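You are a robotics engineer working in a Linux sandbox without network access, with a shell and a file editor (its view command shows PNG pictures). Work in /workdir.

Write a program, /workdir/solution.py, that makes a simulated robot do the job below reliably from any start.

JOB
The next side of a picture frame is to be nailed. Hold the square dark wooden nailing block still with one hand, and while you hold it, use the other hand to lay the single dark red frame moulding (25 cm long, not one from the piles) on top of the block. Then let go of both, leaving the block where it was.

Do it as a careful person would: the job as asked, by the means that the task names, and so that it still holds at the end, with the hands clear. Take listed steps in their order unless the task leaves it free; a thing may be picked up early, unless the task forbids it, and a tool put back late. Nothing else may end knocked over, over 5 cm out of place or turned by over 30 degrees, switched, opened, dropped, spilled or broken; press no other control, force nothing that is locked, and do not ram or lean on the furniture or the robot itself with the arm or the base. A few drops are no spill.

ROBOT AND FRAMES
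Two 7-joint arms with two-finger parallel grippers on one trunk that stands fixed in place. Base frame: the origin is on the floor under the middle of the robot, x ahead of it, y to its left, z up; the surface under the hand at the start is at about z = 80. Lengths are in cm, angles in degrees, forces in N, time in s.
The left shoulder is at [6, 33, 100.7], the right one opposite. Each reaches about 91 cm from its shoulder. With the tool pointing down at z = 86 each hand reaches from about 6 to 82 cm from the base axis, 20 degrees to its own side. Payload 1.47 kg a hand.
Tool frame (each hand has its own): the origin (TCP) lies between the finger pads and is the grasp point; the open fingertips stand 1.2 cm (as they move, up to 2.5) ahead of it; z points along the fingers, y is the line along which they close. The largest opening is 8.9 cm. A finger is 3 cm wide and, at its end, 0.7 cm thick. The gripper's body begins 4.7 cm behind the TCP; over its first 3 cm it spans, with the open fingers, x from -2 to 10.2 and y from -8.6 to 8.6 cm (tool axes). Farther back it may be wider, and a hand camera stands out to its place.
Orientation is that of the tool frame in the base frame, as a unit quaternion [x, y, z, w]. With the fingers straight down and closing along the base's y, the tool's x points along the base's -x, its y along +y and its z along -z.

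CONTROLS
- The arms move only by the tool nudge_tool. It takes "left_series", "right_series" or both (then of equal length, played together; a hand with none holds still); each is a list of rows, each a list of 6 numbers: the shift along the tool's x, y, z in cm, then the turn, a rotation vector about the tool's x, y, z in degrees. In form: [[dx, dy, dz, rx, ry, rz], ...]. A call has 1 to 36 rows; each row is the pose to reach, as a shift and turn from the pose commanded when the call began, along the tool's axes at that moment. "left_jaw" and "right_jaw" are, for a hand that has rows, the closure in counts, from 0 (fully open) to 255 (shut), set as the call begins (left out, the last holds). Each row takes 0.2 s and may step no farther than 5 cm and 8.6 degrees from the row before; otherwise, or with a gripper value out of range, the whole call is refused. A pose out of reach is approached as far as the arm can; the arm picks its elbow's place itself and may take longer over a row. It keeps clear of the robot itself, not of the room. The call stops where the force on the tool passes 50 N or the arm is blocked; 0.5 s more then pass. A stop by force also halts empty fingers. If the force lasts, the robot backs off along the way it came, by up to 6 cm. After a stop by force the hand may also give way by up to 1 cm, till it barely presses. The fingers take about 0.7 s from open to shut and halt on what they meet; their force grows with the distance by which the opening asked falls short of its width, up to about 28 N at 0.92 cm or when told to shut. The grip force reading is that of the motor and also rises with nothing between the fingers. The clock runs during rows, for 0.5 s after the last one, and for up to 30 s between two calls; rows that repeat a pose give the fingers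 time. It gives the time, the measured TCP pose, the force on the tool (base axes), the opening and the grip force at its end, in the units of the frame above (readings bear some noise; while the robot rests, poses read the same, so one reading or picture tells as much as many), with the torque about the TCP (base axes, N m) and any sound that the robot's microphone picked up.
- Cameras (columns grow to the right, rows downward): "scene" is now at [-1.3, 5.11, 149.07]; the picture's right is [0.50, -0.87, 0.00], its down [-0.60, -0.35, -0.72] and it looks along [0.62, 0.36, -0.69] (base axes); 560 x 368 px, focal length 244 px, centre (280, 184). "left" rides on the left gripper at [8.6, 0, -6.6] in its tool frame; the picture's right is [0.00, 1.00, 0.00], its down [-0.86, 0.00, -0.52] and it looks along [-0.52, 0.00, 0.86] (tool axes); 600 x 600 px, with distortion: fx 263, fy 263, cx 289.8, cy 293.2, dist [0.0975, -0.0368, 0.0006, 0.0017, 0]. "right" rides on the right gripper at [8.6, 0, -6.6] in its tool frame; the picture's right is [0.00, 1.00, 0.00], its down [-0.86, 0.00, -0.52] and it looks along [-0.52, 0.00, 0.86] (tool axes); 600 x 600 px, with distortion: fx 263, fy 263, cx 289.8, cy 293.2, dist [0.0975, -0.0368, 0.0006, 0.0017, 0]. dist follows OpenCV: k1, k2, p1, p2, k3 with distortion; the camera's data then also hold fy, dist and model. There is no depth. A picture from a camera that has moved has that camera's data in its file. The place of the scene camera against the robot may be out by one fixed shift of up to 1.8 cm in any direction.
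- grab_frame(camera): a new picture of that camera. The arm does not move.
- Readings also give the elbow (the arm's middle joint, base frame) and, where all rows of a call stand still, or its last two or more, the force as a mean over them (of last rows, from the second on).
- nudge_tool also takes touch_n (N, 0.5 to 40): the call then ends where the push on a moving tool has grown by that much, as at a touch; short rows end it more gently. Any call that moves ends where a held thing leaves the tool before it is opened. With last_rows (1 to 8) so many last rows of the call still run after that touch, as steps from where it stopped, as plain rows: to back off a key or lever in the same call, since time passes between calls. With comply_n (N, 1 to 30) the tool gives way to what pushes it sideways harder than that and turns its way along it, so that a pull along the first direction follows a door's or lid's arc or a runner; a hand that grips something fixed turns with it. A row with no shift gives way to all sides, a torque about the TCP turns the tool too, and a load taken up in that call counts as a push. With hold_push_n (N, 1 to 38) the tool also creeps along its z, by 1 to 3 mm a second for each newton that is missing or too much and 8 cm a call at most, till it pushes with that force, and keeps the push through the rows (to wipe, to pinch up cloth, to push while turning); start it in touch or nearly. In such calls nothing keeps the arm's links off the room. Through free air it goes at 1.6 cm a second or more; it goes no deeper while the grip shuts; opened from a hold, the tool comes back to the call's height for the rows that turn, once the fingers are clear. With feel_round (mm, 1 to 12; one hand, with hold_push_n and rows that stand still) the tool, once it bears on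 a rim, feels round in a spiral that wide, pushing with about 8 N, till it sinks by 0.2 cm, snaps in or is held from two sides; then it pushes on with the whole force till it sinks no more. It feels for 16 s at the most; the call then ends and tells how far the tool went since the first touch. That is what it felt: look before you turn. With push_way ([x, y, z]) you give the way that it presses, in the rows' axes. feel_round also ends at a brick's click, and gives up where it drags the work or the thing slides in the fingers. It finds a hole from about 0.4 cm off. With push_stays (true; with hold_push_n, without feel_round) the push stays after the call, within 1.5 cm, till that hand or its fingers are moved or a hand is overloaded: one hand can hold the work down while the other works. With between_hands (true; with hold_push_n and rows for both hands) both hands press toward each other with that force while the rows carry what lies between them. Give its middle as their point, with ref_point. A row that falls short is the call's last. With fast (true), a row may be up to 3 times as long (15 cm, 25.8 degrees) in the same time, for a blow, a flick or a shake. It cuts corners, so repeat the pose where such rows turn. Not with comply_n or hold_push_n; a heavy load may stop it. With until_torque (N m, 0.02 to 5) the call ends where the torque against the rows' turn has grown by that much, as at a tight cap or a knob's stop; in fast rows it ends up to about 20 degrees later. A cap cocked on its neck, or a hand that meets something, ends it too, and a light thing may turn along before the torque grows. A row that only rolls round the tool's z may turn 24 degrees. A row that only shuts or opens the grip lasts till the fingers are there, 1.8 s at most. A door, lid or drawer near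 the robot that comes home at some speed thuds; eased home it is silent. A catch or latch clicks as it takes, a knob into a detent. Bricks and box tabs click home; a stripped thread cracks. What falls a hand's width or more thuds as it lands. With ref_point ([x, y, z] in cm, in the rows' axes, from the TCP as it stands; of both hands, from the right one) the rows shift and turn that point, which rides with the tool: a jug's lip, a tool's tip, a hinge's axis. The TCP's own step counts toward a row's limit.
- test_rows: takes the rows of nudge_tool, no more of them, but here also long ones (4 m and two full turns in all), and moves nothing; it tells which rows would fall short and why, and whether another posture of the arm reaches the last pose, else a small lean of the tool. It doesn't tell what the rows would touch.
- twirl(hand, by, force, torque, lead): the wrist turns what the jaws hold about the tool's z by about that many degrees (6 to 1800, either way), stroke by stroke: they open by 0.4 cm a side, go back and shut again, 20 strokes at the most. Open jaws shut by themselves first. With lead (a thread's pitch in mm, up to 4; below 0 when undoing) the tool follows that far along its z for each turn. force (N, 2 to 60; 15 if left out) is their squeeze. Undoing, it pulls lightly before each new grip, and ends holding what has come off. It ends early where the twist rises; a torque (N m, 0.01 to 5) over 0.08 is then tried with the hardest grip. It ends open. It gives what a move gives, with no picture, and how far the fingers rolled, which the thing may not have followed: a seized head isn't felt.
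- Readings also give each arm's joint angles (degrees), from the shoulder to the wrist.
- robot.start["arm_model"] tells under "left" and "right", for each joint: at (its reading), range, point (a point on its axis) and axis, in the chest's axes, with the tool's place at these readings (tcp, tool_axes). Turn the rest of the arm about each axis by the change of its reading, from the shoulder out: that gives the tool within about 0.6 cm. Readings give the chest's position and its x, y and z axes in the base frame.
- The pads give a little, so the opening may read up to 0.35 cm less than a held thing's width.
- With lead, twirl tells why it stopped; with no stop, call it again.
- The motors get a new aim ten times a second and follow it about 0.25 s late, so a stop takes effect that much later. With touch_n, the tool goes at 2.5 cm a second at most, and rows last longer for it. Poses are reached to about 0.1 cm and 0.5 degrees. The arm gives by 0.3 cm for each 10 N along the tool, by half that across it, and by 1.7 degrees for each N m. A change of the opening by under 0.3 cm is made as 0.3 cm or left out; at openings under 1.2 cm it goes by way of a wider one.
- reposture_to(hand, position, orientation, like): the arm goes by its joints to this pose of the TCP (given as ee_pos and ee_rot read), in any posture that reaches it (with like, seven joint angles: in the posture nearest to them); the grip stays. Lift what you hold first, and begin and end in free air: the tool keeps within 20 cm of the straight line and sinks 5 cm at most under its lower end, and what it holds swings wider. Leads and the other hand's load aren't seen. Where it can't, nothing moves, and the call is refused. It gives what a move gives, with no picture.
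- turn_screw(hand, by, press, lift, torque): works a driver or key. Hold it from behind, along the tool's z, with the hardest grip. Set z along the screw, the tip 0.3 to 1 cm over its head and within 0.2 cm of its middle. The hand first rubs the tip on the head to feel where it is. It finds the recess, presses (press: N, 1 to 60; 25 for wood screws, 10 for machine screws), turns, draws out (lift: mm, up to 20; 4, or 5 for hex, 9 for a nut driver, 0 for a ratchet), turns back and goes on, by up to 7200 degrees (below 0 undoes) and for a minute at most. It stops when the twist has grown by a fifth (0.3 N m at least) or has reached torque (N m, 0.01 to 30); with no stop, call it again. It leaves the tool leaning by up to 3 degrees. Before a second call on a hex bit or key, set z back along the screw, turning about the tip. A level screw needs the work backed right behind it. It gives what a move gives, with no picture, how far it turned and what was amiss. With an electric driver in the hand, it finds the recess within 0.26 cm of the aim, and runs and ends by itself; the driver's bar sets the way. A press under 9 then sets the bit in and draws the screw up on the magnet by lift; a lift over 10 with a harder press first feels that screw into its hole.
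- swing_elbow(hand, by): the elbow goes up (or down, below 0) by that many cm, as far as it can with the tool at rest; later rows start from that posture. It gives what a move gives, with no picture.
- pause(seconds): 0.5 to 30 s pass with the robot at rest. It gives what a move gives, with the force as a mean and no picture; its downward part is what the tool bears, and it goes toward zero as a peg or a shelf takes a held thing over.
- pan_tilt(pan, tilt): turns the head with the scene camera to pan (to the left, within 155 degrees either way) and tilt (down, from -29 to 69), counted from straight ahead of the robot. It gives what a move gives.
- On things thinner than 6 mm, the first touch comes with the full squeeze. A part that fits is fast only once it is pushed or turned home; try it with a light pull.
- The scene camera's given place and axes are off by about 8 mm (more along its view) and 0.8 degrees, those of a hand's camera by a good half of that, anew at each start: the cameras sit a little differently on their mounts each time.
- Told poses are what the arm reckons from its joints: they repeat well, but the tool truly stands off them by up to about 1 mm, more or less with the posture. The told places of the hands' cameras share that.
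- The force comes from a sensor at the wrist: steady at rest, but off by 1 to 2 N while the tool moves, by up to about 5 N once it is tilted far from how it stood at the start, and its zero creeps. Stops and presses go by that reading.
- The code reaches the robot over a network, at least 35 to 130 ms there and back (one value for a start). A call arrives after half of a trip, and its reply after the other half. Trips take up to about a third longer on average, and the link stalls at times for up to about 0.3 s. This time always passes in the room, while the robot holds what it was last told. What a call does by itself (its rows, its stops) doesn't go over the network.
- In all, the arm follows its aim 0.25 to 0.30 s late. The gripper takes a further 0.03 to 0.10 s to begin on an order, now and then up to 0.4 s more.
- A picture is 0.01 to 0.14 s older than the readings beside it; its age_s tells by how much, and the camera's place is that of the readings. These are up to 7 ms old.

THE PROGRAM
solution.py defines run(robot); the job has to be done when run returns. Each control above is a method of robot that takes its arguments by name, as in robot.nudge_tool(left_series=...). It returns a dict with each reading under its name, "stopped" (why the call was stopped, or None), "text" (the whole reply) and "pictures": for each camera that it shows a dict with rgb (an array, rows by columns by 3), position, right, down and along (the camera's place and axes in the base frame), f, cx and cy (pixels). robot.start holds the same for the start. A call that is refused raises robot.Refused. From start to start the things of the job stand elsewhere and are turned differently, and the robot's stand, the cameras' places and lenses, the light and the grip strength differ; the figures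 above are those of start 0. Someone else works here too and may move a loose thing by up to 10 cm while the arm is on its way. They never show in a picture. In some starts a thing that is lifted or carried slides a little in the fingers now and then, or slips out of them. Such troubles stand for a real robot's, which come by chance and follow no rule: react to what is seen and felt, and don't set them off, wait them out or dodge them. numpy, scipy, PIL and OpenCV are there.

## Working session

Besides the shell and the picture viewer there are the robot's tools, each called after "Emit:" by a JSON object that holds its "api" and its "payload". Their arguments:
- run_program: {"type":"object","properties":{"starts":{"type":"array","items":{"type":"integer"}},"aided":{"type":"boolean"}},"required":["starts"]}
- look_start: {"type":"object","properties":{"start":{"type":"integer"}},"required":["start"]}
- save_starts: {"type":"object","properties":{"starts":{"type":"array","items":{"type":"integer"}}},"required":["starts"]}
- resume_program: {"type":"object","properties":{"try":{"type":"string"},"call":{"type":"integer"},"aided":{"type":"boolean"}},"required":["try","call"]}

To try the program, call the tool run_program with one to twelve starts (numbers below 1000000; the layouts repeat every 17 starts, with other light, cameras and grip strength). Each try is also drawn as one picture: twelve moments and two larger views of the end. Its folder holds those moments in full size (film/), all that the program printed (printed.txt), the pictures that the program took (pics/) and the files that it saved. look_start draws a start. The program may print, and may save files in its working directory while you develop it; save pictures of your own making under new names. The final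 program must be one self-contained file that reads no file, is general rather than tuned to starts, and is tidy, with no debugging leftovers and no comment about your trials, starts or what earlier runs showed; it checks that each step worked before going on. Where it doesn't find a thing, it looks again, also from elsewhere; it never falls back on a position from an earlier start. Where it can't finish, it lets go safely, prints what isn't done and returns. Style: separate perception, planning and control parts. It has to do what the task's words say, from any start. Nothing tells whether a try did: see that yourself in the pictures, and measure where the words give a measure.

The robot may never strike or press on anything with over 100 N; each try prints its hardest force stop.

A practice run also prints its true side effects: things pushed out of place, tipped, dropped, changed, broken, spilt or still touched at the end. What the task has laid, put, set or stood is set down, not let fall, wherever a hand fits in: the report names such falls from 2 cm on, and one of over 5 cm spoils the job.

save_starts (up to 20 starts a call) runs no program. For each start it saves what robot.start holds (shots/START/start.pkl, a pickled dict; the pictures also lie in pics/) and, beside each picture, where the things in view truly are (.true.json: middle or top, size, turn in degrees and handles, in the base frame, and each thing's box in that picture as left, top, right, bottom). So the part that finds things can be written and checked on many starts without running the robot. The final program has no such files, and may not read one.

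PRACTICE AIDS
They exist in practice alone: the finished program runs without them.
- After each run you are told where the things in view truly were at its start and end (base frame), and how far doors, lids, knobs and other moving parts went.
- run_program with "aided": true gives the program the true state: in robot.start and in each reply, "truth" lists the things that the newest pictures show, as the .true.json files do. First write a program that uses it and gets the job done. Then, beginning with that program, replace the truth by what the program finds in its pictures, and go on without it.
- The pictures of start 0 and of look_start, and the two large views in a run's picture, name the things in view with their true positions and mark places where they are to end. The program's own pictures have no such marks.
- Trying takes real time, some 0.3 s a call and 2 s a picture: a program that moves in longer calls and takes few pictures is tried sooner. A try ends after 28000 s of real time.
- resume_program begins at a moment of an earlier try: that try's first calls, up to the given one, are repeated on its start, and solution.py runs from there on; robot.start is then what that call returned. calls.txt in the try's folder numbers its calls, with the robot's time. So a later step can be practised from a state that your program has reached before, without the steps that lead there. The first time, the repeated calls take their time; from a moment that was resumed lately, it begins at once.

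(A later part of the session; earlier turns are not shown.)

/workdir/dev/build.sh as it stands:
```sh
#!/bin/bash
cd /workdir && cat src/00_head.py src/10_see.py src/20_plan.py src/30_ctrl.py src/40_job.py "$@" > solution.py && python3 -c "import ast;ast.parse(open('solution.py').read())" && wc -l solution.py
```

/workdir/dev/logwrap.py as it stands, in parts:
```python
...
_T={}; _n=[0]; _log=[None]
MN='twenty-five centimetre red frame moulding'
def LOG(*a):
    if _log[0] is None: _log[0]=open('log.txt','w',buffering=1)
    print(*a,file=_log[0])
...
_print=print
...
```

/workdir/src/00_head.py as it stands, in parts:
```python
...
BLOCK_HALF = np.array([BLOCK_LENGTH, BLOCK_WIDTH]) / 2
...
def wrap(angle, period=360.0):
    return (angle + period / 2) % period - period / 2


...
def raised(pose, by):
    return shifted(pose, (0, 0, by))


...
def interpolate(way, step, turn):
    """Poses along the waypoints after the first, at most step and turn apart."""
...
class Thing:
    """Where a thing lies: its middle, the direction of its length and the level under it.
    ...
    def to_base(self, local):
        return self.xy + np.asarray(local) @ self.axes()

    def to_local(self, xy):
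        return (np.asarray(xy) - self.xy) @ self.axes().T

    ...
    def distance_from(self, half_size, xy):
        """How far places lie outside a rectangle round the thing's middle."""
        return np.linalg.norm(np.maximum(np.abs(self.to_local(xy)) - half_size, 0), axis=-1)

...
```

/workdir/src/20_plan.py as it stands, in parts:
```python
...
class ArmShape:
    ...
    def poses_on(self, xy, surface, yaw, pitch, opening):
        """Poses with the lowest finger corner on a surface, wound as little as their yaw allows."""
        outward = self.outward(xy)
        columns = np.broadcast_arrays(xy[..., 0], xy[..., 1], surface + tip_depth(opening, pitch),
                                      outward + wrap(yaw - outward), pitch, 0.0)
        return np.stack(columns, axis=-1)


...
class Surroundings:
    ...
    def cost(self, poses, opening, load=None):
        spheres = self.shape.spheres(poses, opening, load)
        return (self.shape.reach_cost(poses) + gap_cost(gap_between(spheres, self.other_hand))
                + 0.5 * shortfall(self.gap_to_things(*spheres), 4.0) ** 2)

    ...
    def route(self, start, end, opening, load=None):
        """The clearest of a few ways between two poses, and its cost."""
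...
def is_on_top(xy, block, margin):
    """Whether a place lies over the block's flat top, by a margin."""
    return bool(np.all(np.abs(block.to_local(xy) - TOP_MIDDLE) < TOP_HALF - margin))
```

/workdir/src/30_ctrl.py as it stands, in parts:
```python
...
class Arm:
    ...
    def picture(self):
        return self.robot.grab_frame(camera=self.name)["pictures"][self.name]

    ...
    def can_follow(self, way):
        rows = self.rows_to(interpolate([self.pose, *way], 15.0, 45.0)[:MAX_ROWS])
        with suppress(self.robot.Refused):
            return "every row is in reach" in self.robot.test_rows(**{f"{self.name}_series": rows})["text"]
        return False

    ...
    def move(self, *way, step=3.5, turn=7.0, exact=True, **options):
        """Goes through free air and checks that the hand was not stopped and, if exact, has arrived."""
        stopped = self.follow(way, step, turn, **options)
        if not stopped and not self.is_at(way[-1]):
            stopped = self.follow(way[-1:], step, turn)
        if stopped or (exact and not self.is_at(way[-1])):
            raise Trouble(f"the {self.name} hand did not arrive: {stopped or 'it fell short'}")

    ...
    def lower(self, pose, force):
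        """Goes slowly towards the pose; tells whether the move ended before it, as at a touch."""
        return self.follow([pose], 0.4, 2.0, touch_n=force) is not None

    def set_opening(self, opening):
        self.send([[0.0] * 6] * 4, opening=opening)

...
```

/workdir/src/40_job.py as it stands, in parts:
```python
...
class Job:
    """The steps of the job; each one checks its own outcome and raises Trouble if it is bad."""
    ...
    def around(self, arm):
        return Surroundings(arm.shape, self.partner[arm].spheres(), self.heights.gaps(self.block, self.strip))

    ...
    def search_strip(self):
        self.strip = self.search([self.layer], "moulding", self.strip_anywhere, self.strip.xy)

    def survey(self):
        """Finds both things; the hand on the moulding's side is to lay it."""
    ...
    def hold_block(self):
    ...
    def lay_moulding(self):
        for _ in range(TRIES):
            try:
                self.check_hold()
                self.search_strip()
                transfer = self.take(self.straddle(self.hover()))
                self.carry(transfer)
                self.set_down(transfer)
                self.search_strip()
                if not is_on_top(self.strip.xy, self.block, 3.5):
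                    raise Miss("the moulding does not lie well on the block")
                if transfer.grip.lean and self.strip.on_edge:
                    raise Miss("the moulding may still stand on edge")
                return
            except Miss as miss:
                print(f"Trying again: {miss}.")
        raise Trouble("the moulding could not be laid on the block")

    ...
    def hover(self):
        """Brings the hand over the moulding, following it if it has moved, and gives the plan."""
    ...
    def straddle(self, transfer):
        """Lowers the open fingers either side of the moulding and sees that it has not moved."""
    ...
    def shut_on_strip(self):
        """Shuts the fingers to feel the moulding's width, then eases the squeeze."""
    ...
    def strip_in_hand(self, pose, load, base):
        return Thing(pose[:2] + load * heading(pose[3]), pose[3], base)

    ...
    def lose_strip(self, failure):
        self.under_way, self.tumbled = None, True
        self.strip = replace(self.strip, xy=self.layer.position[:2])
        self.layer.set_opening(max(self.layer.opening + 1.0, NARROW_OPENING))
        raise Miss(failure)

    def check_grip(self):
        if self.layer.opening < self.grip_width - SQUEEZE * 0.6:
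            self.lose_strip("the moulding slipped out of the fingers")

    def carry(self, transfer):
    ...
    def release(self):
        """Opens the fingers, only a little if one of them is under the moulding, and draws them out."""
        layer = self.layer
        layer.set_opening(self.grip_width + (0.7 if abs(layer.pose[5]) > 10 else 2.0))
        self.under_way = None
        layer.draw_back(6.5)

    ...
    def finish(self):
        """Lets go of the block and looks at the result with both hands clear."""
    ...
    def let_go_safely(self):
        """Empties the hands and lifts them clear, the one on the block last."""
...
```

Emit:
{"api": "run_program", "payload": {"starts": [115,118], "aided": true}}

```text
start 115: the program crashed; ended at 7 s after 2 calls; force stops 0; side effects: none; picture: runs/011_start115/film.png
truly, at the start (base frame, cm): nailing block middle [66.8, -2.2, 81.8], turned 97.0 degrees; twenty-five centimetre red frame moulding middle [64.6, 24.7, 80.9], turned 124.0 degrees; nailing block top [67.6, -2.1, 83.0], turned 96.0 degrees; drill speed switch middle [42.3, -43.7, 82.6], slid to 0.0 (shut 0.0, open 1.0); drill clutch ring middle [48.7, -46.8, 82.5], turned to -0.0 degrees (shut 0.0, open 288.0); drill chuck middle [52.0, -47.0, 82.4], turned to -0.0 degrees (shut 0.0, open 360.0); cordless drill middle [42.3, -51.0, 82.5], turned -3.0 degrees; drill trigger middle [44.8, -50.8, 82.5], slid to -0.0 (shut 0.0, open 0.8); charcoal picture frame middle [29.4, -52.4, 82.7], turned -92.0 degrees
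truly, at the end (base frame, cm): nailing block middle [66.8, -2.2, 81.8], turned 97.0 degrees; twenty-five centimetre red frame moulding middle [64.6, 24.7, 80.9], turned 124.0 degrees; nailing block top [67.6, -2.1, 83.0], turned 96.0 degrees; drill clutch ring middle [48.7, -46.8, 82.5], turned to -0.0 degrees (shut 0.0, open 288.0); drill chuck middle [52.0, -47.0, 82.4], turned to -0.0 degrees (shut 0.0, open 360.0); cordless drill middle [42.3, -51.0, 82.5], turned -3.0 degrees; drill trigger middle [44.8, -50.8, 82.5], slid to -0.0 (shut 0.0, open 0.8); black spacer strip middle [59.9, -53.8, 80.3], turned -161.0 degrees; charcoal picture frame middle [29.4, -52.4, 82.7], turned -92.0 degrees; black spacer strip middle [58.1, -55.5, 80.3], turned -161.0 degrees; black picture frame middle [29.2, -52.2, 80.9], turned -90.0 degrees; black spacer strip middle [56.6, -57.1, 80.3], turned -161.0 degrees; front battery catch middle [44.2, -60.2, 82.5], turned to -0.0 degrees (shut 0.0, open 10.0); drill battery middle [41.4, -59.9, 82.5], turned -3.0 degrees; black spacer strip middle [56.1, -58.3, 80.3], turned -161.0 degrees; rear battery catch middle [38.5, -59.9, 82.6], turned to -0.0 degrees (shut 0.0, open 10.0)
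truly, parts that move: drill speed switch slides from 0 (shut) to 10 (open) mm: 0 at the start, 0 to 0 on the way, 0 at the end; drill clutch ring turns from 0 (shut) to 288 (open) degrees: -0 at the start, -0 to -0 on the way, -0 at the end; drill chuck turns from 0 (shut) to 360 (open) degrees: -0 at the start, -0 to -0 on the way, -0 at the end; drill trigger slides from 0 (shut) to 8 (open) mm: -0 at the start, -0 to -0 on the way, -0 at the end; rear battery catch turns from 0 (shut) to 10 (open) degrees: -0 at the start, -0 to -0 on the way, -0 at the end; front battery catch turns from 0 (shut) to 10 (open) degrees: -0 at the start, -0 to -0 on the way, -0 at the end
); _print(*a,**k)
                       ~~~^^^^^^^^^^^^
  File "solution.py", line 1249, in LOG
    print(*a,file=_log[0])
    ~~~~~^^^^^^^^^^^^^^^^^
  File "solution.py", line 1291, in print
    def print(*a,**k): LOG('PRINT',*a); _print(*a,**k)
                       ~~~^^^^^^^^^^^^
  File "solution.py", line 1249, in LOG
    print(*a,file=_log[0])
    ~~~~~^^^^^^^^^^^^^^^^^
  File "solution.py", line 1291, in print
    def print(*a,**k): LOG('PRINT',*a); _print(*a,**k)
                       ~~~^^^^^^^^^^^^
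  File "solution.py", line 1249, in LOG
    print(*a,file=_log[0])
    ~~~~~^^^^^^^^^^^^^^^^^
  File "solution.py", line 1291, in print
    def print(*a,**k): LOG('PRINT',*a); _print(*a,**k)
                       ~~~^^^^^^^^^^^^
  File "solution.py", line 1249, in LOG
    print(*a,file=_log[0])
    ~~~~~^^^^^^^^^^^^^^^^^
  File "solution.py", line 1291, in print
    def print(*a,**k): LOG('PRINT',*a); _print(*a,**k)
                       ~~~^^^^^^^^^^^^
  File "solution.py", line 1249, in LOG
    print(*a,file=_log[0])
    ~~~~~^^^^^^^^^^^^^^^^^
  File "solution.py", line 1291, in print
    def print(*a,**k): LOG('PRINT',*a); _print(*a,**k)
                       ~~~^^^^^^^^^^^^
  File "solution.py", line 1249, in LOG
    print(*a,file=_log[0])
    ~~~~~^^^^^^^^^^^^^^^^^
  File "solution.py", line 1291, in print
    def print(*a,**k): LOG('PRINT',*a); _print(*a,**k)
                       ~~~^^^^^^^^^^^^
  File "solution.py", line 1249, in LOG
    print(*a,file=_log[0])
    ~~~~~^^^^^^^^^^^^^^^^^
  File "solution.py", line 1291, in print
    def print(*a,**k): LOG('PRINT',*a); _print(*a,**k)
                       ~~~^^^^^^^^^^^^
  File "solution.py", line 1249, in LOG
    print(*a,file=_log[0])
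    ~~~~~^^^^^^^^^^^^^^^^^
  File "solution.py", line 1291, in print
    def print(*a,**k): LOG('PRINT',*a); _print(*a,**k)
                       ~~~^^^^^^^^^^^^
  File "solution.py", line 1249, in LOG
    print(*a,file=_log[0])
    ~~~~~^^^^^^^^^^^^^^^^^
  File "solution.py", line 1291, in print
    def print(*a,**k): LOG('PRINT',*a); _print(*a,**k)
                       ~~~^^^^^^^^^^^^
  File "solution.py", line 1249, in LOG
    print(*a,file=_log[0])
    ~~~~~^^^^^^^^^^^^^^^^^
  File "solution.py", line 1291, in print
    def print(*a,**k): LOG('PRINT',*a); _print(*a,**k)
                       ~~~^^^^^^^^^^^^
  File "solution.py", line 1249, in LOG
    print(*a,file=_log[0])
    ~~~~~^^^^^^^^^^^^^^^^^
RecursionError: maximum recursion depth exceeded

start 118: the program crashed; ended at 6 s after 2 calls; force stops 0; side effects: none; picture: runs/011_start118/film.png
truly, at the start (base frame, cm): nailing block middle [52.5, -8.3, 81.8], turned 73.0 degrees; twenty-five centimetre red frame moulding middle [62.9, 34.1, 80.9], turned 177.0 degrees; nailing block top [53.3, -8.6, 83.0], turned 72.0 degrees; drill speed switch middle [42.3, -48.7, 82.6], slid to 0.0 (shut 0.0, open 1.0); drill clutch ring middle [48.7, -51.8, 82.5], turned to -0.0 degrees (shut 0.0, open 288.0); drill chuck middle [52.0, -52.0, 82.4], turned to -0.0 degrees (shut 0.0, open 360.0)
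truly, at the end (base frame, cm): nailing block middle [52.5, -8.3, 81.8], turned 73.0 degrees; twenty-five centimetre red frame moulding middle [62.9, 34.1, 80.9], turned 177.0 degrees; nailing block top [53.3, -8.6, 83.0], turned 72.0 degrees; drill speed switch middle [42.3, -48.7, 82.6], slid to 0.0 (shut 0.0, open 1.0); drill clutch ring middle [48.7, -51.8, 82.5], turned to -0.0 degrees (shut 0.0, open 288.0); drill chuck middle [52.0, -52.0, 82.4], turned to -0.0 degrees (shut 0.0, open 360.0); cordless drill middle [42.3, -56.0, 82.5], turned -3.0 degrees; drill trigger middle [44.8, -55.8, 82.5], slid to -0.0 (shut 0.0, open 0.8)
truly, parts that move: drill speed switch slides from 0 (shut) to 10 (open) mm: 0 at the start, 0 to 0 on the way, 0 at the end; drill clutch ring turns from 0 (shut) to 288 (open) degrees: -0 at the start, -0 to -0 on the way, -0 at the end; drill chuck turns from 0 (shut) to 360 (open) degrees: -0 at the start, -0 to -0 on the way, -0 at the end; drill trigger slides from 0 (shut) to 8 (open) mm: -0 at the start, -0 to -0 on the way, -0 at the end
); _print(*a,**k)
                       ~~~^^^^^^^^^^^^
  File "solution.py", line 1249, in LOG
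    print(*a,file=_log[0])
    ~~~~~^^^^^^^^^^^^^^^^^
  File "solution.py", line 1291, in print
    def print(*a,**k): LOG('PRINT',*a); _print(*a,**k)
                       ~~~^^^^^^^^^^^^
  File "solution.py", line 1249, in LOG
    print(*a,file=_log[0])
    ~~~~~^^^^^^^^^^^^^^^^^
  File "solution.py", line 1291, in print
    def print(*a,**k): LOG('PRINT',*a); _print(*a,**k)
                       ~~~^^^^^^^^^^^^
  File "solution.py", line 1249, in LOG
    print(*a,file=_log[0])
    ~~~~~^^^^^^^^^^^^^^^^^
  File "solution.py", line 1291, in print
    def print(*a,**k): LOG('PRINT',*a); _print(*a,**k)
                       ~~~^^^^^^^^^^^^
  File "solution.py", line 1249, in LOG
    print(*a,file=_log[0])
    ~~~~~^^^^^^^^^^^^^^^^^
  File "solution.py", line 1291, in print
    def print(*a,**k): LOG('PRINT',*a); _print(*a,**k)
                       ~~~^^^^^^^^^^^^
  File "solution.py", line 1249, in LOG
    print(*a,file=_log[0])
    ~~~~~^^^^^^^^^^^^^^^^^
  File "solution.py", line 1291, in print
    def print(*a,**k): LOG('PRINT',*a); _print(*a,**k)
                       ~~~^^^^^^^^^^^^
  File "solution.py", line 1249, in LOG
    print(*a,file=_log[0])
    ~~~~~^^^^^^^^^^^^^^^^^
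  File "solution.py", line 1291, in print
    def print(*a,**k): LOG('PRINT',*a); _print(*a,**k)
                       ~~~^^^^^^^^^^^^
  File "solution.py", line 1249, in LOG
    print(*a,file=_log[0])
    ~~~~~^^^^^^^^^^^^^^^^^
  File "solution.py", line 1291, in print
    def print(*a,**k): LOG('PRINT',*a); _print(*a,**k)
                       ~~~^^^^^^^^^^^^
  File "solution.py", line 1249, in LOG
    print(*a,file=_log[0])
    ~~~~~^^^^^^^^^^^^^^^^^
  File "solution.py", line 1291, in print
    def print(*a,**k): LOG('PRINT',*a); _print(*a,**k)
                       ~~~^^^^^^^^^^^^
  File "solution.py", line 1249, in LOG
    print(*a,file=_log[0])
    ~~~~~^^^^^^^^^^^^^^^^^
  File "solution.py", line 1291, in print
    def print(*a,**k): LOG('PRINT',*a); _print(*a,**k)
                       ~~~^^^^^^^^^^^^
  File "solution.py", line 1249, in LOG
    print(*a,file=_log[0])
    ~~~~~^^^^^^^^^^^^^^^^^
  File "solution.py", line 1291, in print
    def print(*a,**k): LOG('PRINT',*a); _print(*a,**k)
                       ~~~^^^^^^^^^^^^
  File "solution.py", line 1249, in LOG
    print(*a,file=_log[0])
    ~~~~~^^^^^^^^^^^^^^^^^
RecursionError: maximum recursion depth exceeded
```

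```bash
cd /workdir; sed -i 's/^    print(\*a,file=_log\[0\])/    _print(*a,file=_log[0])/' dev/logwrap.py
cat > dev/edge.py <<'E'

def mld():
    t=_T[MN]; return Thing(np.array(t['centre'][:2]),t['yaw'],t['foot_top_z'][0])
def blk():
    t=_T['nailing block']; return Thing(np.array(t['centre'][:2]),t['yaw']-90,80.)
def run(robot):
    robot.start.setdefault('arm_model',{'left':{'point':[[6,33,0]]},'right':{'point':[[6,-33,0]]}})
    job=Job(robot); L,R=job.arms
    L.picture(); job.block=blk(); job.strip=mld(); job.tumbled=True
    job.layer,job.holder=L,R; job.idle_force=0.0
    job.lay_moulding(); job.finish()
E
dev/build.sh dev/logwrap.py dev/edge.py
```

```text
1302 solution.py
```

Emit:
{"api": "resume_program", "payload": {"try": "007_start115", "call": 38, "aided": true}}

```text
start 115: the program ran to its end; ended at 130 s after 34 calls; force stops 0; side effects: none; picture: runs/012_start115/film.png
truly, at the start (base frame, cm): nailing block middle [66.8, -2.2, 81.8], turned 97.0 degrees; twenty-five centimetre red frame moulding middle [64.6, 24.7, 80.9], turned 124.0 degrees; nailing block top [67.6, -2.1, 83.0], turned 96.0 degrees; drill speed switch middle [42.3, -43.7, 82.6], slid to 0.0 (shut 0.0, open 1.0); drill clutch ring middle [48.7, -46.8, 82.5], turned to -0.0 degrees (shut 0.0, open 288.0); drill chuck middle [52.0, -47.0, 82.4], turned to -0.0 degrees (shut 0.0, open 360.0); cordless drill middle [42.3, -51.0, 82.5], turned -3.0 degrees; drill trigger middle [44.8, -50.8, 82.5], slid to -0.0 (shut 0.0, open 0.8); charcoal picture frame middle [29.4, -52.4, 82.7], turned -92.0 degrees
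truly, at the end (base frame, cm): nailing block middle [66.8, -2.2, 81.8], turned 97.0 degrees; twenty-five centimetre red frame moulding middle [73.1, -0.5, 83.9], turned 107.0 degrees; nailing block top [67.6, -2.1, 83.0], turned 96.0 degrees; drill speed switch middle [42.3, -43.7, 82.6], slid to 0.0 (shut 0.0, open 1.0); drill clutch ring middle [48.7, -46.8, 82.5], turned to -0.0 degrees (shut 0.0, open 288.0); drill chuck middle [52.0, -47.0, 82.4], turned to -0.0 degrees (shut 0.0, open 360.0); cordless drill middle [42.3, -51.0, 82.5], turned -3.0 degrees; drill trigger middle [44.8, -50.8, 82.5], slid to -0.0 (shut 0.0, open 0.8); black spacer strip middle [59.9, -53.8, 80.3], turned -161.0 degrees; charcoal picture frame middle [29.4, -52.4, 82.7], turned -92.0 degrees; black spacer strip middle [58.1, -55.5, 80.3], turned -161.0 degrees; black picture frame middle [29.2, -52.2, 80.9], turned -90.0 degrees; black spacer strip middle [56.6, -57.1, 80.3], turned -161.0 degrees; front battery catch middle [44.2, -60.2, 82.5], turned to -0.0 degrees (shut 0.0, open 10.0); drill battery middle [41.4, -59.9, 82.5], turned -3.0 degrees; black spacer strip middle [56.1, -58.3, 80.3], turned -161.0 degrees
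truly, parts that move: drill speed switch slides from 0 (shut) to 10 (open) mm: 0 at the start, 0 to 0 on the way, 0 at the end; drill clutch ring turns from 0 (shut) to 288 (open) degrees: -0 at the start, -0 to -0 on the way, -0 at the end; drill chuck turns from 0 (shut) to 360 (open) degrees: -0 at the start, -0 to -0 on the way, -0 at the end; drill trigger slides from 0 (shut) to 8 (open) mm: -0 at the start, -0 to -0 on the way, -0 at the end; blue mini drawer slides from 0 (shut) to 88 (open) mm: -0 at the start, -0 to -0 on the way, -0 at the end; green mini drawer slides from 0 (shut) to 88 (open) mm: -0 at the start, -0 to -0 on the way, -0 at the end; pink mini drawer slides from 0 (shut) to 88 (open) mm: -0 at the start, -0 to -0 on the way, -0 at the end; rear battery catch turns from 0 (shut) to 10 (open) degrees: -0 at the start, -0 to -0 on the way, -0 at the end
The moulding stands on edge; it will be tipped onto its back.
Done: the moulding lies on the block at (73.3, -0.8, 83.0) at -74 degrees.
```

```bash
cd /workdir; cut -c1-260 runs/012_start115/log.txt
```

```text
PIC 1 x left t 66.8 [50.9, 24.9, 109.0, 0.2, 29.8, 0.1] J [-2, -26, 12, 133, 0, 44, 10] ('nailing', [66.8, -2.2, 81.8], 97.0, 0) ('twenty-', [67.2, 26.2, 81.5], 124.0, 90)
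PIC 2 searchstrip left t 68.5 [53.1, 26.2, 109.0, -0.3, 30.3, -0.1] J [-3, -23, 11, 130, 0, 42, 8] ('nailing', [66.8, -2.2, 81.8], 97.0, 0) ('twenty-', [67.2, 26.2, 81.5], 124.0, 90)
  mounting_error (array([-0.1 , -0.08, -0.62]), 0.69) 0.08s
  find_strip (67.4, 25.6, 80.0) at 123 degrees s=0.81 slope=0 edge=True 0.46s
  choose_transfer ([67.4, 25.6, 83.2, -57.0, 30.0, 0.0], 6.5, 0, [[67.4, 25.6, 88.0, -57.0, 30.0, 0.0], [68.9, -0.4, 88.0, -33.0, 30.0, 0.0]], [68.9, -0.4, 86.2, -33.0, 30.0, 0.0]) 0.17s
PIC 3 hover left t 72.1 [67.4, 25.7, 93.2, -57.1, 29.8, 0.3] J [1, 20, -1, 103, 36, 46, -80] ('nailing', [66.8, -2.2, 81.8], 97.0, 0) ('twenty-', [67.2, 26.2, 81.5], 124.0, 90)
  mounting_error (array([-0.06, -0.08, -0.56]), 0.67) 0.08s
  find_strip (67.0, 26.0, 80.0) at 123 degrees s=0.84 slope=0 edge=True 0.50s
   send left 2 6.5 {} -> None [67.42, 25.63, 86.71, -56.98, 30.02, -0.08] w 6.48 F [0.1, -0.1, -0.3] [-3.3, -1.3, 11.1]
   send left 9 None {'touch_n': 4.0} -> None [67.42, 25.63, 83.18, -56.98, 30.02, -0.08] w 6.48 F [0.4, -0.4, 0.0] [-3.9, -1.6, 11.8]
PIC 4 straddle left t 76.5 [67.4, 25.6, 83.2, -57.0, 30.0, -0.1] J [-1, 29, 3, 106, 44, 34, -90] ('nailing', [66.8, -2.2, 81.8], 97.0, 0) ('twenty-', [67.2, 26.2, 81.5], 124.0, 90)
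  find_strip (66.8, 26.4, 80.0) at 122 degrees s=0.76 slope=0 edge=True 0.50s
   send left 4 0 {} -> None [67.34, 25.6, 83.23, -56.98, 30.02, -0.08] w 1.8 F [0.4, -0.2, -0.2] [-3.9, -1.4, 11.6]
   send left 4 1.3 {} -> None [67.34, 25.6, 83.23, -56.98, 30.02, -0.08] w 1.8 F [0.3, -0.1, -0.1] [-3.7, -1.5, 11.6]
PIC 5 take left t 80.4 [67.3, 25.6, 83.2, -57.0, 30.0, -0.1] J [-1, 29, 3, 107, 44, 34, -90] ('nailing', [66.8, -2.2, 81.8], 97.0, 0) ('twenty-', [67.1, 26.1, 81.5], 123.0, 89)
  back_side -1 0.00s
PRINT The moulding stands on edge; it will be tipped onto its back.
   send left 4 2.8 {} -> None [67.32, 25.61, 83.19, -56.96, 29.97, -0.18] w 2.81 F [0.2, -0.2, 0.0] [-3.9, -1.5, 11.6]
   send left 4 0 {} -> None [67.44, 25.65, 84.24, -56.96, 29.97, -0.18] w 1.8 F [0.4, -0.2, 0.1] [-3.8, -1.4, 11.6]
   send left 4 1.3 {} -> None [67.44, 25.65, 84.24, -56.96, 29.97, -0.18] w 1.8 F [0.3, -0.1, 0.0] [-3.8, -1.5, 11.6]
  take ([67.4, 25.6, 84.2, -57.0, 30.0, 0.0], 6.5, 0, [[67.4, 25.6, 89.0, -57.0, 30.0, 0.0], [72.1, -1.6, 89.0, -73.0, 30.0, -45.0]], [72.1, -1.6, 87.2, -73.0, 30.0, -45.0]) 0.09s
   send left 10 None {'touch_n': 5.0} -> stopped in row 9 (left hand): the force on the tool changed by as much as was asked; the commanded pose now lies on the row's line, as far along as the tool got [72.05, -1.55, 86.99, -72.72, 30.19, -45.31] w 1.76 F [0.9
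   send left 4 2.5 {} -> None [71.97, -1.55, 86.98, -72.71, 30.21, -45.03] w 2.45 F [0.6, -0.3, 0.2] [-3.7, -1.3, 11.6]
PIC 6 searchstrip left t 103.8 [58.1, -1.5, 109.1, -0.3, 30.3, 0.1] J [97, 24, -71, 94, 8, 51, 30] ('nailing', [66.8, -2.2, 81.8], 97.0, 0) ('twenty-', [73.1, -0.5, 83.9], 107.0, 0)
  mounting_error (array([-0.06, -0.14, -0.64]), 0.61) 0.07s
  find_strip (73.4, -1.0, 83.0) at -73 degrees s=0.85 slope=0 edge=False 0.46s
  untwist (array([ -2., -33.,  11., 138.,   2.,  45.,   8.]), 114.8) 0.00s
  untwist (array([ -2., -33.,  11., 138.,   2.,  45.,   8.]), 125.2) 0.00s
PIC 7 finish left t 127.8 [52.9, -2.2, 109.1, 0.1, 30.0, 0.3] J [-2, 5, 47, 101, -30, 56, 57] ('nailing', [66.8, -2.2, 81.8], 97.0, 0) ('twenty-', [73.1, -0.5, 83.9], 107.0, 0)
  mounting_error (array([-0.06, -0.08, -0.62]), 0.67) 0.07s
  find_block (66.8, -2.2, 80.0) at 7 degrees s=0.00 0.28s
PIC 8 searchstrip left t 129.4 [59.3, -1.0, 109.0, -0.1, 29.9, -0.3] J [0, 16, 44, 90, -36, 59, 55] ('nailing', [66.8, -2.2, 81.8], 97.0, 0) ('twenty-', [73.1, -0.5, 83.9], 107.0, 0)
  mounting_error (array([-0.14, -0.04, -0.7 ]), 0.69) 0.06s
  find_strip (73.3, -0.8, 83.0) at -74 degrees s=0.85 slope=0 edge=False 0.44s
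PRINT Done: the moulding lies on the block at (73.3, -0.8, 83.0) at -74 degrees.
```

View /workdir/runs/012_start115/film.png

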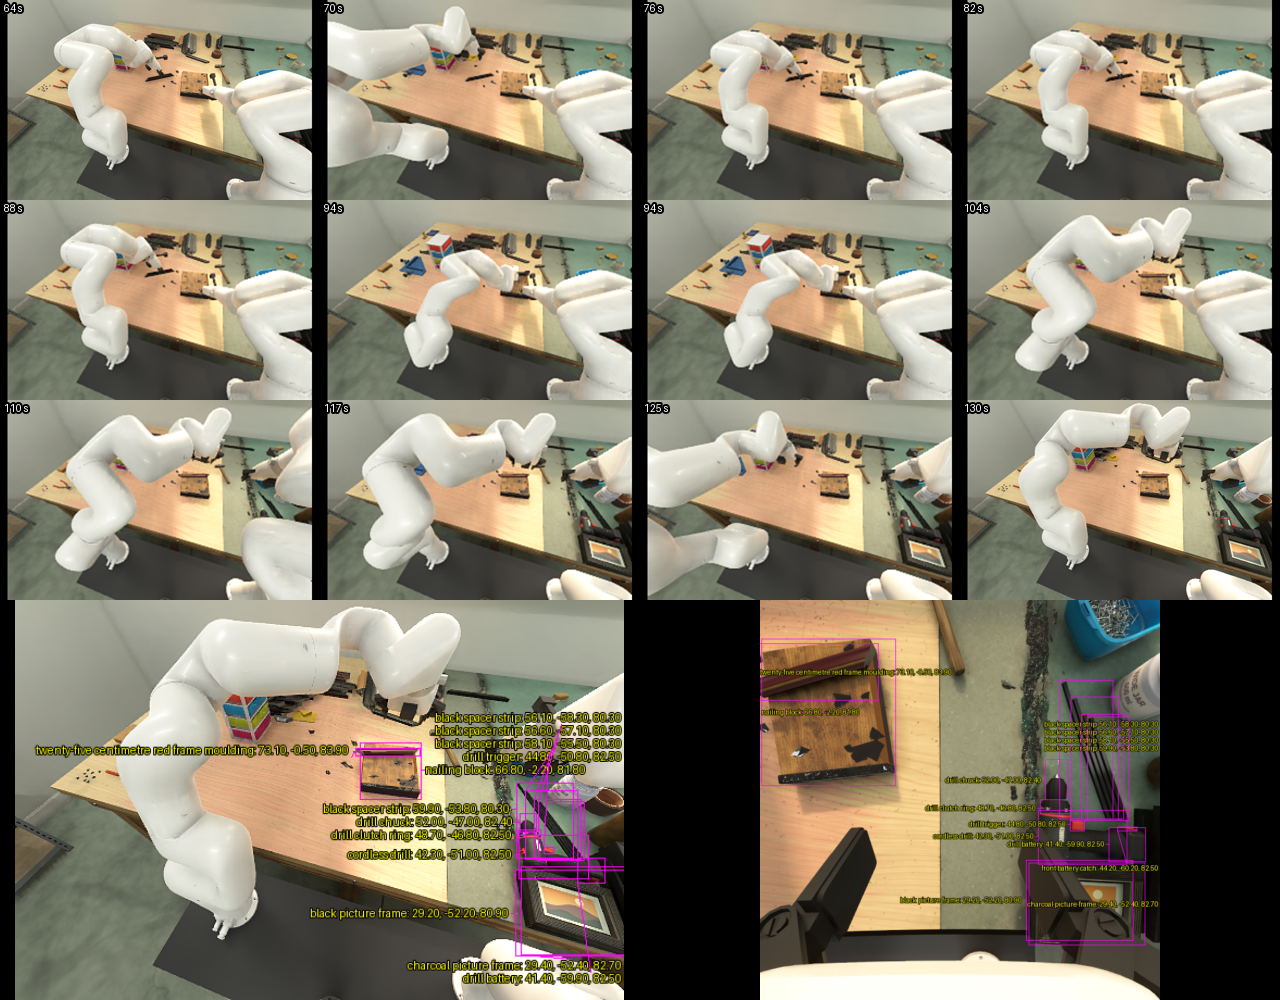

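```bash
cd /workdir; cat > dev/stress.py <<'E'

CYCLES=6; SEED=1
def tru():
    t=_T[MN]; b=_T['nailing block']; B=Thing(np.array(b['centre'][:2]),b['yaw']-90,80.)
    return f"loc={B.to_local(t['centre'][:2]).round(1).tolist()} z={t['centre'][2]} yaw={wrap(t['yaw']-B.yaw,180):.0f} tilt={t['tilt']} block={b['centre'][:2]},{b['yaw']}"
_carry=Job.carry; DROP=[0]
def _c(self,tr):
    if not DROP[0]: return _carry(self,tr)
    DROP[0]-=1; L=self.layer
    poses=interpolate(tr.carry,0.5,2.0); d=self.block.distance_from(BLOCK_HALF,poses[:,:2])
    near=np.flatnonzero((d<9)&(np.arange(len(d))>=0)&~np.array([is_on_top(p[:2],self.block,3.0) for p in poses]))
    k=RNG.choice(near) if len(near) else len(poses)-1
    self.under_way=tr
    try:
        L.move(tr.carry[0],step=1.5,turn=4.0); L.move(*poses[:k+1][::-4][::-1],step=2.1,turn=8.1)
    finally: self.check_grip()
    L.set_opening(5.5); L.picture(); LOG('DROPPED',tru()); _print('  drop',tru()); self.lose_strip('dropped')
Job.carry=_c
def take_away(job):
    L=job.layer
    for _ in range(10):
        try:
            job.search_strip(); tr=job.straddle(job.hover()); job.shut_on_strip(); g=tr.grip
            ar=job.around(L); up=tr.carry[0]
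            for _ in range(500):
                xy=np.array([RNG.uniform(50,77),RNG.uniform(15,42)]); p=L.shape.poses_on(xy,80.25,RNG.uniform(-100,100),g.level_pitch,3.0)
                S=Thing(xy,p[3],80.); top=p.copy(); top[2]=up[2]
                if job.block.distance_from(BLOCK_HALF,S.to_base(np.outer(np.linspace(-13,13,9),[1,0]))).min()<4 or S.to_base([[13,0],[-13,0]])[:,1].max()>46 and xy[0]>58: continue
                if ar.cost(np.array([p,top]),6.5,g.load).max()>2: continue
                way,c=ar.route(up,top,3.0,g.load)
                if c<5 and L.can_follow([up,*way,p]): break
            else: return False
            try: L.move(up,step=1.5); L.move(*way,step=2.0,turn=6.0); L.move(raised(p,2))
            finally: job.check_grip()
            L.lower(raised(p,-1),5); job.check_grip(); job.release(); job.strip=job.strip_in_hand(p,g.load,80.); return True
        except Miss as m: LOG('away miss',m)
def run(robot):
    global RNG
    job=Job(robot); job.survey(); job.hold_block(); RNG=np.random.default_rng(SEED+int(job.block.xy[0]))
    for k in range(CYCLES):
        DROP[0]=1
        for r in range(3):
            try:
                if r: job.survey(); job.hold_block()
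                job.lay_moulding(); LOG('RESULT',tru()); _print(k,'RESULT',tru())
                if k<CYCLES-1: take_away(job)
                break
            except Trouble as t:
                print('TROUBLE',t,tru()); job.let_go_safely()
    job.finish()
def print(*a,**k):
    LOG('PRINT',*a)
    if 'dropped' not in a[0]: _print(*[str(x).replace('the moulding ','').replace('Trying again: ','  ') for x in a],**k)
E
dev/build.sh dev/logwrap.py dev/stress.py
```

```text
1344 solution.py
```

Emit:
{"api": "run_program", "payload": {"starts": [1,3], "aided": true}}

```text
start 1: the program ran to its end; ended at 1499 s after 858 calls; force stops 0; side effects: none; picture: runs/013_start1/film.png
truly, at the start (base frame, cm): nailing block middle [65.4, 0.8, 81.8], turned -83.0 degrees; twenty-five centimetre red frame moulding middle [52.1, 31.3, 80.9], turned -17.0 degrees; nailing block top [64.6, 0.7, 83.0], turned -84.0 degrees; drill speed switch middle [42.3, -43.7, 82.6], slid to 0.0 (shut 0.0, open 1.0)
truly, at the end (base frame, cm): nailing block middle [65.4, 0.8, 81.8], turned -83.0 degrees; twenty-five centimetre red frame moulding middle [63.8, 1.6, 83.9], turned 137.0 degrees; nailing block top [64.6, 0.7, 83.0], turned -84.0 degrees; drill speed switch middle [42.3, -43.7, 82.6], slid to 0.0 (shut 0.0, open 1.0); drill clutch ring middle [48.7, -46.8, 82.5], turned to -0.0 degrees (shut 0.0, open 288.0); drill chuck middle [52.0, -47.0, 82.4], turned to -0.0 degrees (shut 0.0, open 360.0); cordless drill middle [42.3, -51.0, 82.5], turned -3.0 degrees; drill trigger middle [44.8, -50.8, 82.5], slid to -0.0 (shut 0.0, open 0.8); black spacer strip middle [59.9, -53.8, 80.3], turned -161.0 degrees; charcoal picture frame middle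 [29.4, -52.4, 82.7], turned -92.0 degrees; black spacer strip middle [58.1, -55.5, 80.3], turned -161.0 degrees; black picture frame middle [29.2, -52.2, 80.9], turned -90.0 degrees; black spacer strip middle [56.6, -57.1, 80.3], turned -161.0 degrees; front battery catch middle [44.2, -60.2, 82.5], turned to -0.0 degrees (shut 0.0, open 10.0); drill battery middle [41.4, -59.9, 82.5], turned -3.0 degrees; black spacer strip middle [56.1, -58.3, 80.3], turned -161.0 degrees
truly, parts that move: drill speed switch slides from 0 (shut) to 10 (open) mm: 0 at the start, 0 to 0 on the way, 0 at the end; drill clutch ring turns from 0 (shut) to 288 (open) degrees: -0 at the start, -0 to -0 on the way, -0 at the end; drill chuck turns from 0 (shut) to 360 (open) degrees: -0 at the start, -0 to -0 on the way, -0 at the end; drill trigger slides from 0 (shut) to 8 (open) mm: -0 at the start, -0 to -0 on the way, -0 at the end; rear battery catch turns from 0 (shut) to 10 (open) degrees: -0 at the start, -0 to -0 on the way, -0 at the end; front battery catch turns from 0 (shut) to 10 (open) degrees: -0 at the start, -0 to -0 on the way, -0 at the end; red mini drawer slides from 0 (shut) to 88 (open) mm: 0 at the start, 0 to 0 on the way, 0 at the end; blue mini drawer slides from 0 (shut) to 88 (open) mm: -0 at the start, -0 to -0 on the way, -0 at the end
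  is not under the hand.
  is not under the hand.
  is not under the hand.
  is not under the hand.
  is not under the hand.
  is not under the hand.
TROUBLE could not be laid on the block loc=[1.5, -1.0] z=83.9 yaw=-50 tilt=180 block=[65.4, 0.8],-83.0
The block is at (65.3, 1.1, 80.0) at -172 degrees, at (63.3, 2.2, 83.0) at 137 degrees.
The right hand holds the block.
  is not under the hand.
  is not under the hand.
  is not under the hand.
  is not under the hand.
  is not under the hand.
  is not under the hand.
  is not under the hand.
  is not under the hand.
  is not under the hand.
  is not under the hand.
  is not under the hand.
  is not under the hand.
TROUBLE could not be laid on the block loc=[1.5, -1.0] z=83.9 yaw=-50 tilt=180 block=[65.4, 0.8],-83.0
The block is at (65.3, 1.1, 80.0) at -172 degrees, at (63.6, 1.9, 83.0) at 137 degrees.
The right hand holds the block.
  is not under the hand.
  is not under the hand.
  is not under the hand.
  is not under the hand.
  is not under the hand.
  is not under the hand.
  is not under the hand.
  is not under the hand.
  is not under the hand.
  is not under the hand.
  is not under the hand.
  is not under the hand.
TROUBLE could not be laid on the block loc=[1.5, -1.0] z=83.9 yaw=-50 tilt=180 block=[65.4, 0.8],-83.0
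TROUBLE the block is not held loc=[1.5, -1.0] z=83.9 yaw=-50 tilt=180 block=[65.4, 0.8],-83.0
The block is at (65.3, 1.1, 80.0) at -172 degrees, at (63.7, 2.0, 83.0) at 137 degrees.
The right hand holds the block.
  is not under the hand.
  is not under the hand.
  is not under the hand.
  is not under the hand.
  is not under the hand.
  is not under the hand.
  is not under the hand.
  is not under the hand.
  is not under the hand.
  is not under the hand.
  is not under the hand.
  is not under the hand.
TROUBLE could not be laid on the block loc=[1.5, -1.0] z=83.9 yaw=-50 tilt=180 block=[65.4, 0.8],-83.0
The block is at (65.3, 1.1, 80.0) at -172 degrees, at (63.6, 2.0, 83.0) at 137 degrees.
The right hand holds the block.
  is not under the hand.
  is not under the hand.
  is not under the hand.
  is not under the hand.
  is not under the hand.
  is not under the hand.
  is not under the hand.
  is not under the hand.
  is not under the hand.
  is not under the hand.
  is not under the hand.
  is not under the hand.
TROUBLE could not be laid on the block loc=[1.5, -1.0] z=83.9 yaw=-50 tilt=180 block=[65.4, 0.8],-83.0
Done: lies on the block at (63.4, 1.7, 83.0) at 136 degrees.

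start 3: the program ran to its end; ended at 1092 s after 795 calls; force stops 0; side effects: none; picture: runs/013_start3/film.png
truly, at the start (base frame, cm): nailing block middle [66.1, -1.6, 81.8], turned -29.0 degrees; twenty-five centimetre red frame moulding middle [63.7, 27.4, 80.9], turned 35.0 degrees; nailing block top [65.7, -2.3, 83.0], turned -30.0 degrees; drill speed switch middle [42.3, -48.7, 82.6], slid to 0.0 (shut 0.0, open 1.0)
truly, at the end (base frame, cm): nailing block middle [66.1, -1.6, 81.8], turned -29.0 degrees; twenty-five centimetre red frame moulding middle [65.3, -2.1, 83.9], turned 111.0 degrees; nailing block top [65.7, -2.3, 83.0], turned -30.0 degrees; drill speed switch middle [42.3, -48.7, 82.6], slid to 0.0 (shut 0.0, open 1.0); drill clutch ring middle [48.7, -51.8, 82.5], turned to -0.0 degrees (shut 0.0, open 288.0); drill chuck middle [52.0, -52.0, 82.4], turned to -0.0 degrees (shut 0.0, open 360.0); cordless drill middle [42.3, -56.0, 82.5], turned -3.0 degrees; drill trigger middle [44.8, -55.8, 82.5], slid to -0.0 (shut 0.0, open 0.8)
truly, parts that move: drill speed switch slides from 0 (shut) to 10 (open) mm: 0 at the start, 0 to 0 on the way, 0 at the end; drill clutch ring turns from 0 (shut) to 288 (open) degrees: -0 at the start, -0 to -0 on the way, -0 at the end; drill chuck turns from 0 (shut) to 360 (open) degrees: -0 at the start, -0 to -0 on the way, -0 at the end; drill trigger slides from 0 (shut) to 8 (open) mm: -0 at the start, -0 to -0 on the way, -0 at the end; red mini drawer slides from 0 (shut) to 88 (open) mm: 0 at the start, 0 to 0 on the way, -0 at the end; blue mini drawer slides from 0 (shut) to 88 (open) mm: -0 at the start, -0 to -0 on the way, -0 at the end; green mini drawer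 slides from 0 (shut) to 88 (open) mm: -0 at the start, -0 to -0 on the way, 0 at the end; pink mini drawer slides from 0 (shut) to 88 (open) mm: -0 at the start, -0 to -0 on the way, -0 at the end
The block is at (65.9, -1.4, 80.0) at -119 degrees, at (63.4, 27.1, 80.0) at -145 degrees.
The right hand holds the block.
  drop loc=[-8.6, -5.2] z=83.9 yaw=85 tilt=0 block=[66.1, -1.6],-29.0
  slipped out of the fingers.
  slipped out of the fingers.
0 RESULT loc=[-0.8, -0.1] z=83.9 yaw=50 tilt=0 block=[66.1, -1.6],-29.0
  drop loc=[-14.6, -22.1] z=80.9 yaw=-67 tilt=180 block=[66.1, -1.6],-29.0
  is not between the fingers.
1 RESULT loc=[-1.0, -0.3] z=83.9 yaw=50 tilt=180 block=[66.1, -1.6],-29.0
  drop loc=[-8.4, -12.3] z=83.5 yaw=-81 tilt=168 block=[66.1, -1.6],-29.0
  is not under the hand.
  is not under the hand.
  is not under the hand.
  is not under the hand.
  is not under the hand.
  is not under the hand.
  is not under the hand.
  is not under the hand.
  is not under the hand.
  is not under the hand.
  is not under the hand.
TROUBLE could not be laid on the block loc=[-11.0, -16.2] z=82.9 yaw=72 tilt=170 block=[66.1, -1.6],-29.0
The block is at (65.6, -1.5, 80.0) at -118 degrees, at (56.7, 15.9, 82.0) at -48 degrees.
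The right hand holds the block.
  is not between the fingers.
  is not under the hand.
  is not under the hand.
  slipped out of the fingers.
  is not under the hand.
  is not under the hand.
2 RESULT loc=[-11.7, -14.2] z=83.0 yaw=54 tilt=167 block=[66.1, -1.6],-29.0
  drop loc=[-16.1, -3.5] z=81.5 yaw=89 tilt=90 block=[66.1, -1.6],-29.0
  had to be drawn away from the block first.
  slipped out of the fingers.
  had to be drawn away from the block first.
3 RESULT loc=[-0.7, -0.5] z=83.9 yaw=61 tilt=0 block=[66.1, -1.6],-29.0
  drop loc=[-8.7, -14.2] z=82.5 yaw=24 tilt=19 block=[66.1, -1.6],-29.0
  is not between the fingers.
4 RESULT loc=[0.5, -0.7] z=83.9 yaw=51 tilt=0 block=[66.1, -1.6],-29.0
  drop loc=[-12.2, -15.6] z=82.4 yaw=29 tilt=16 block=[66.1, -1.6],-29.0
  is not between the fingers.
5 RESULT loc=[0.8, -0.5] z=83.9 yaw=50 tilt=0 block=[66.1, -1.6],-29.0
Done: lies on the block at (64.9, -2.4, 83.0) at -68 degrees.
```

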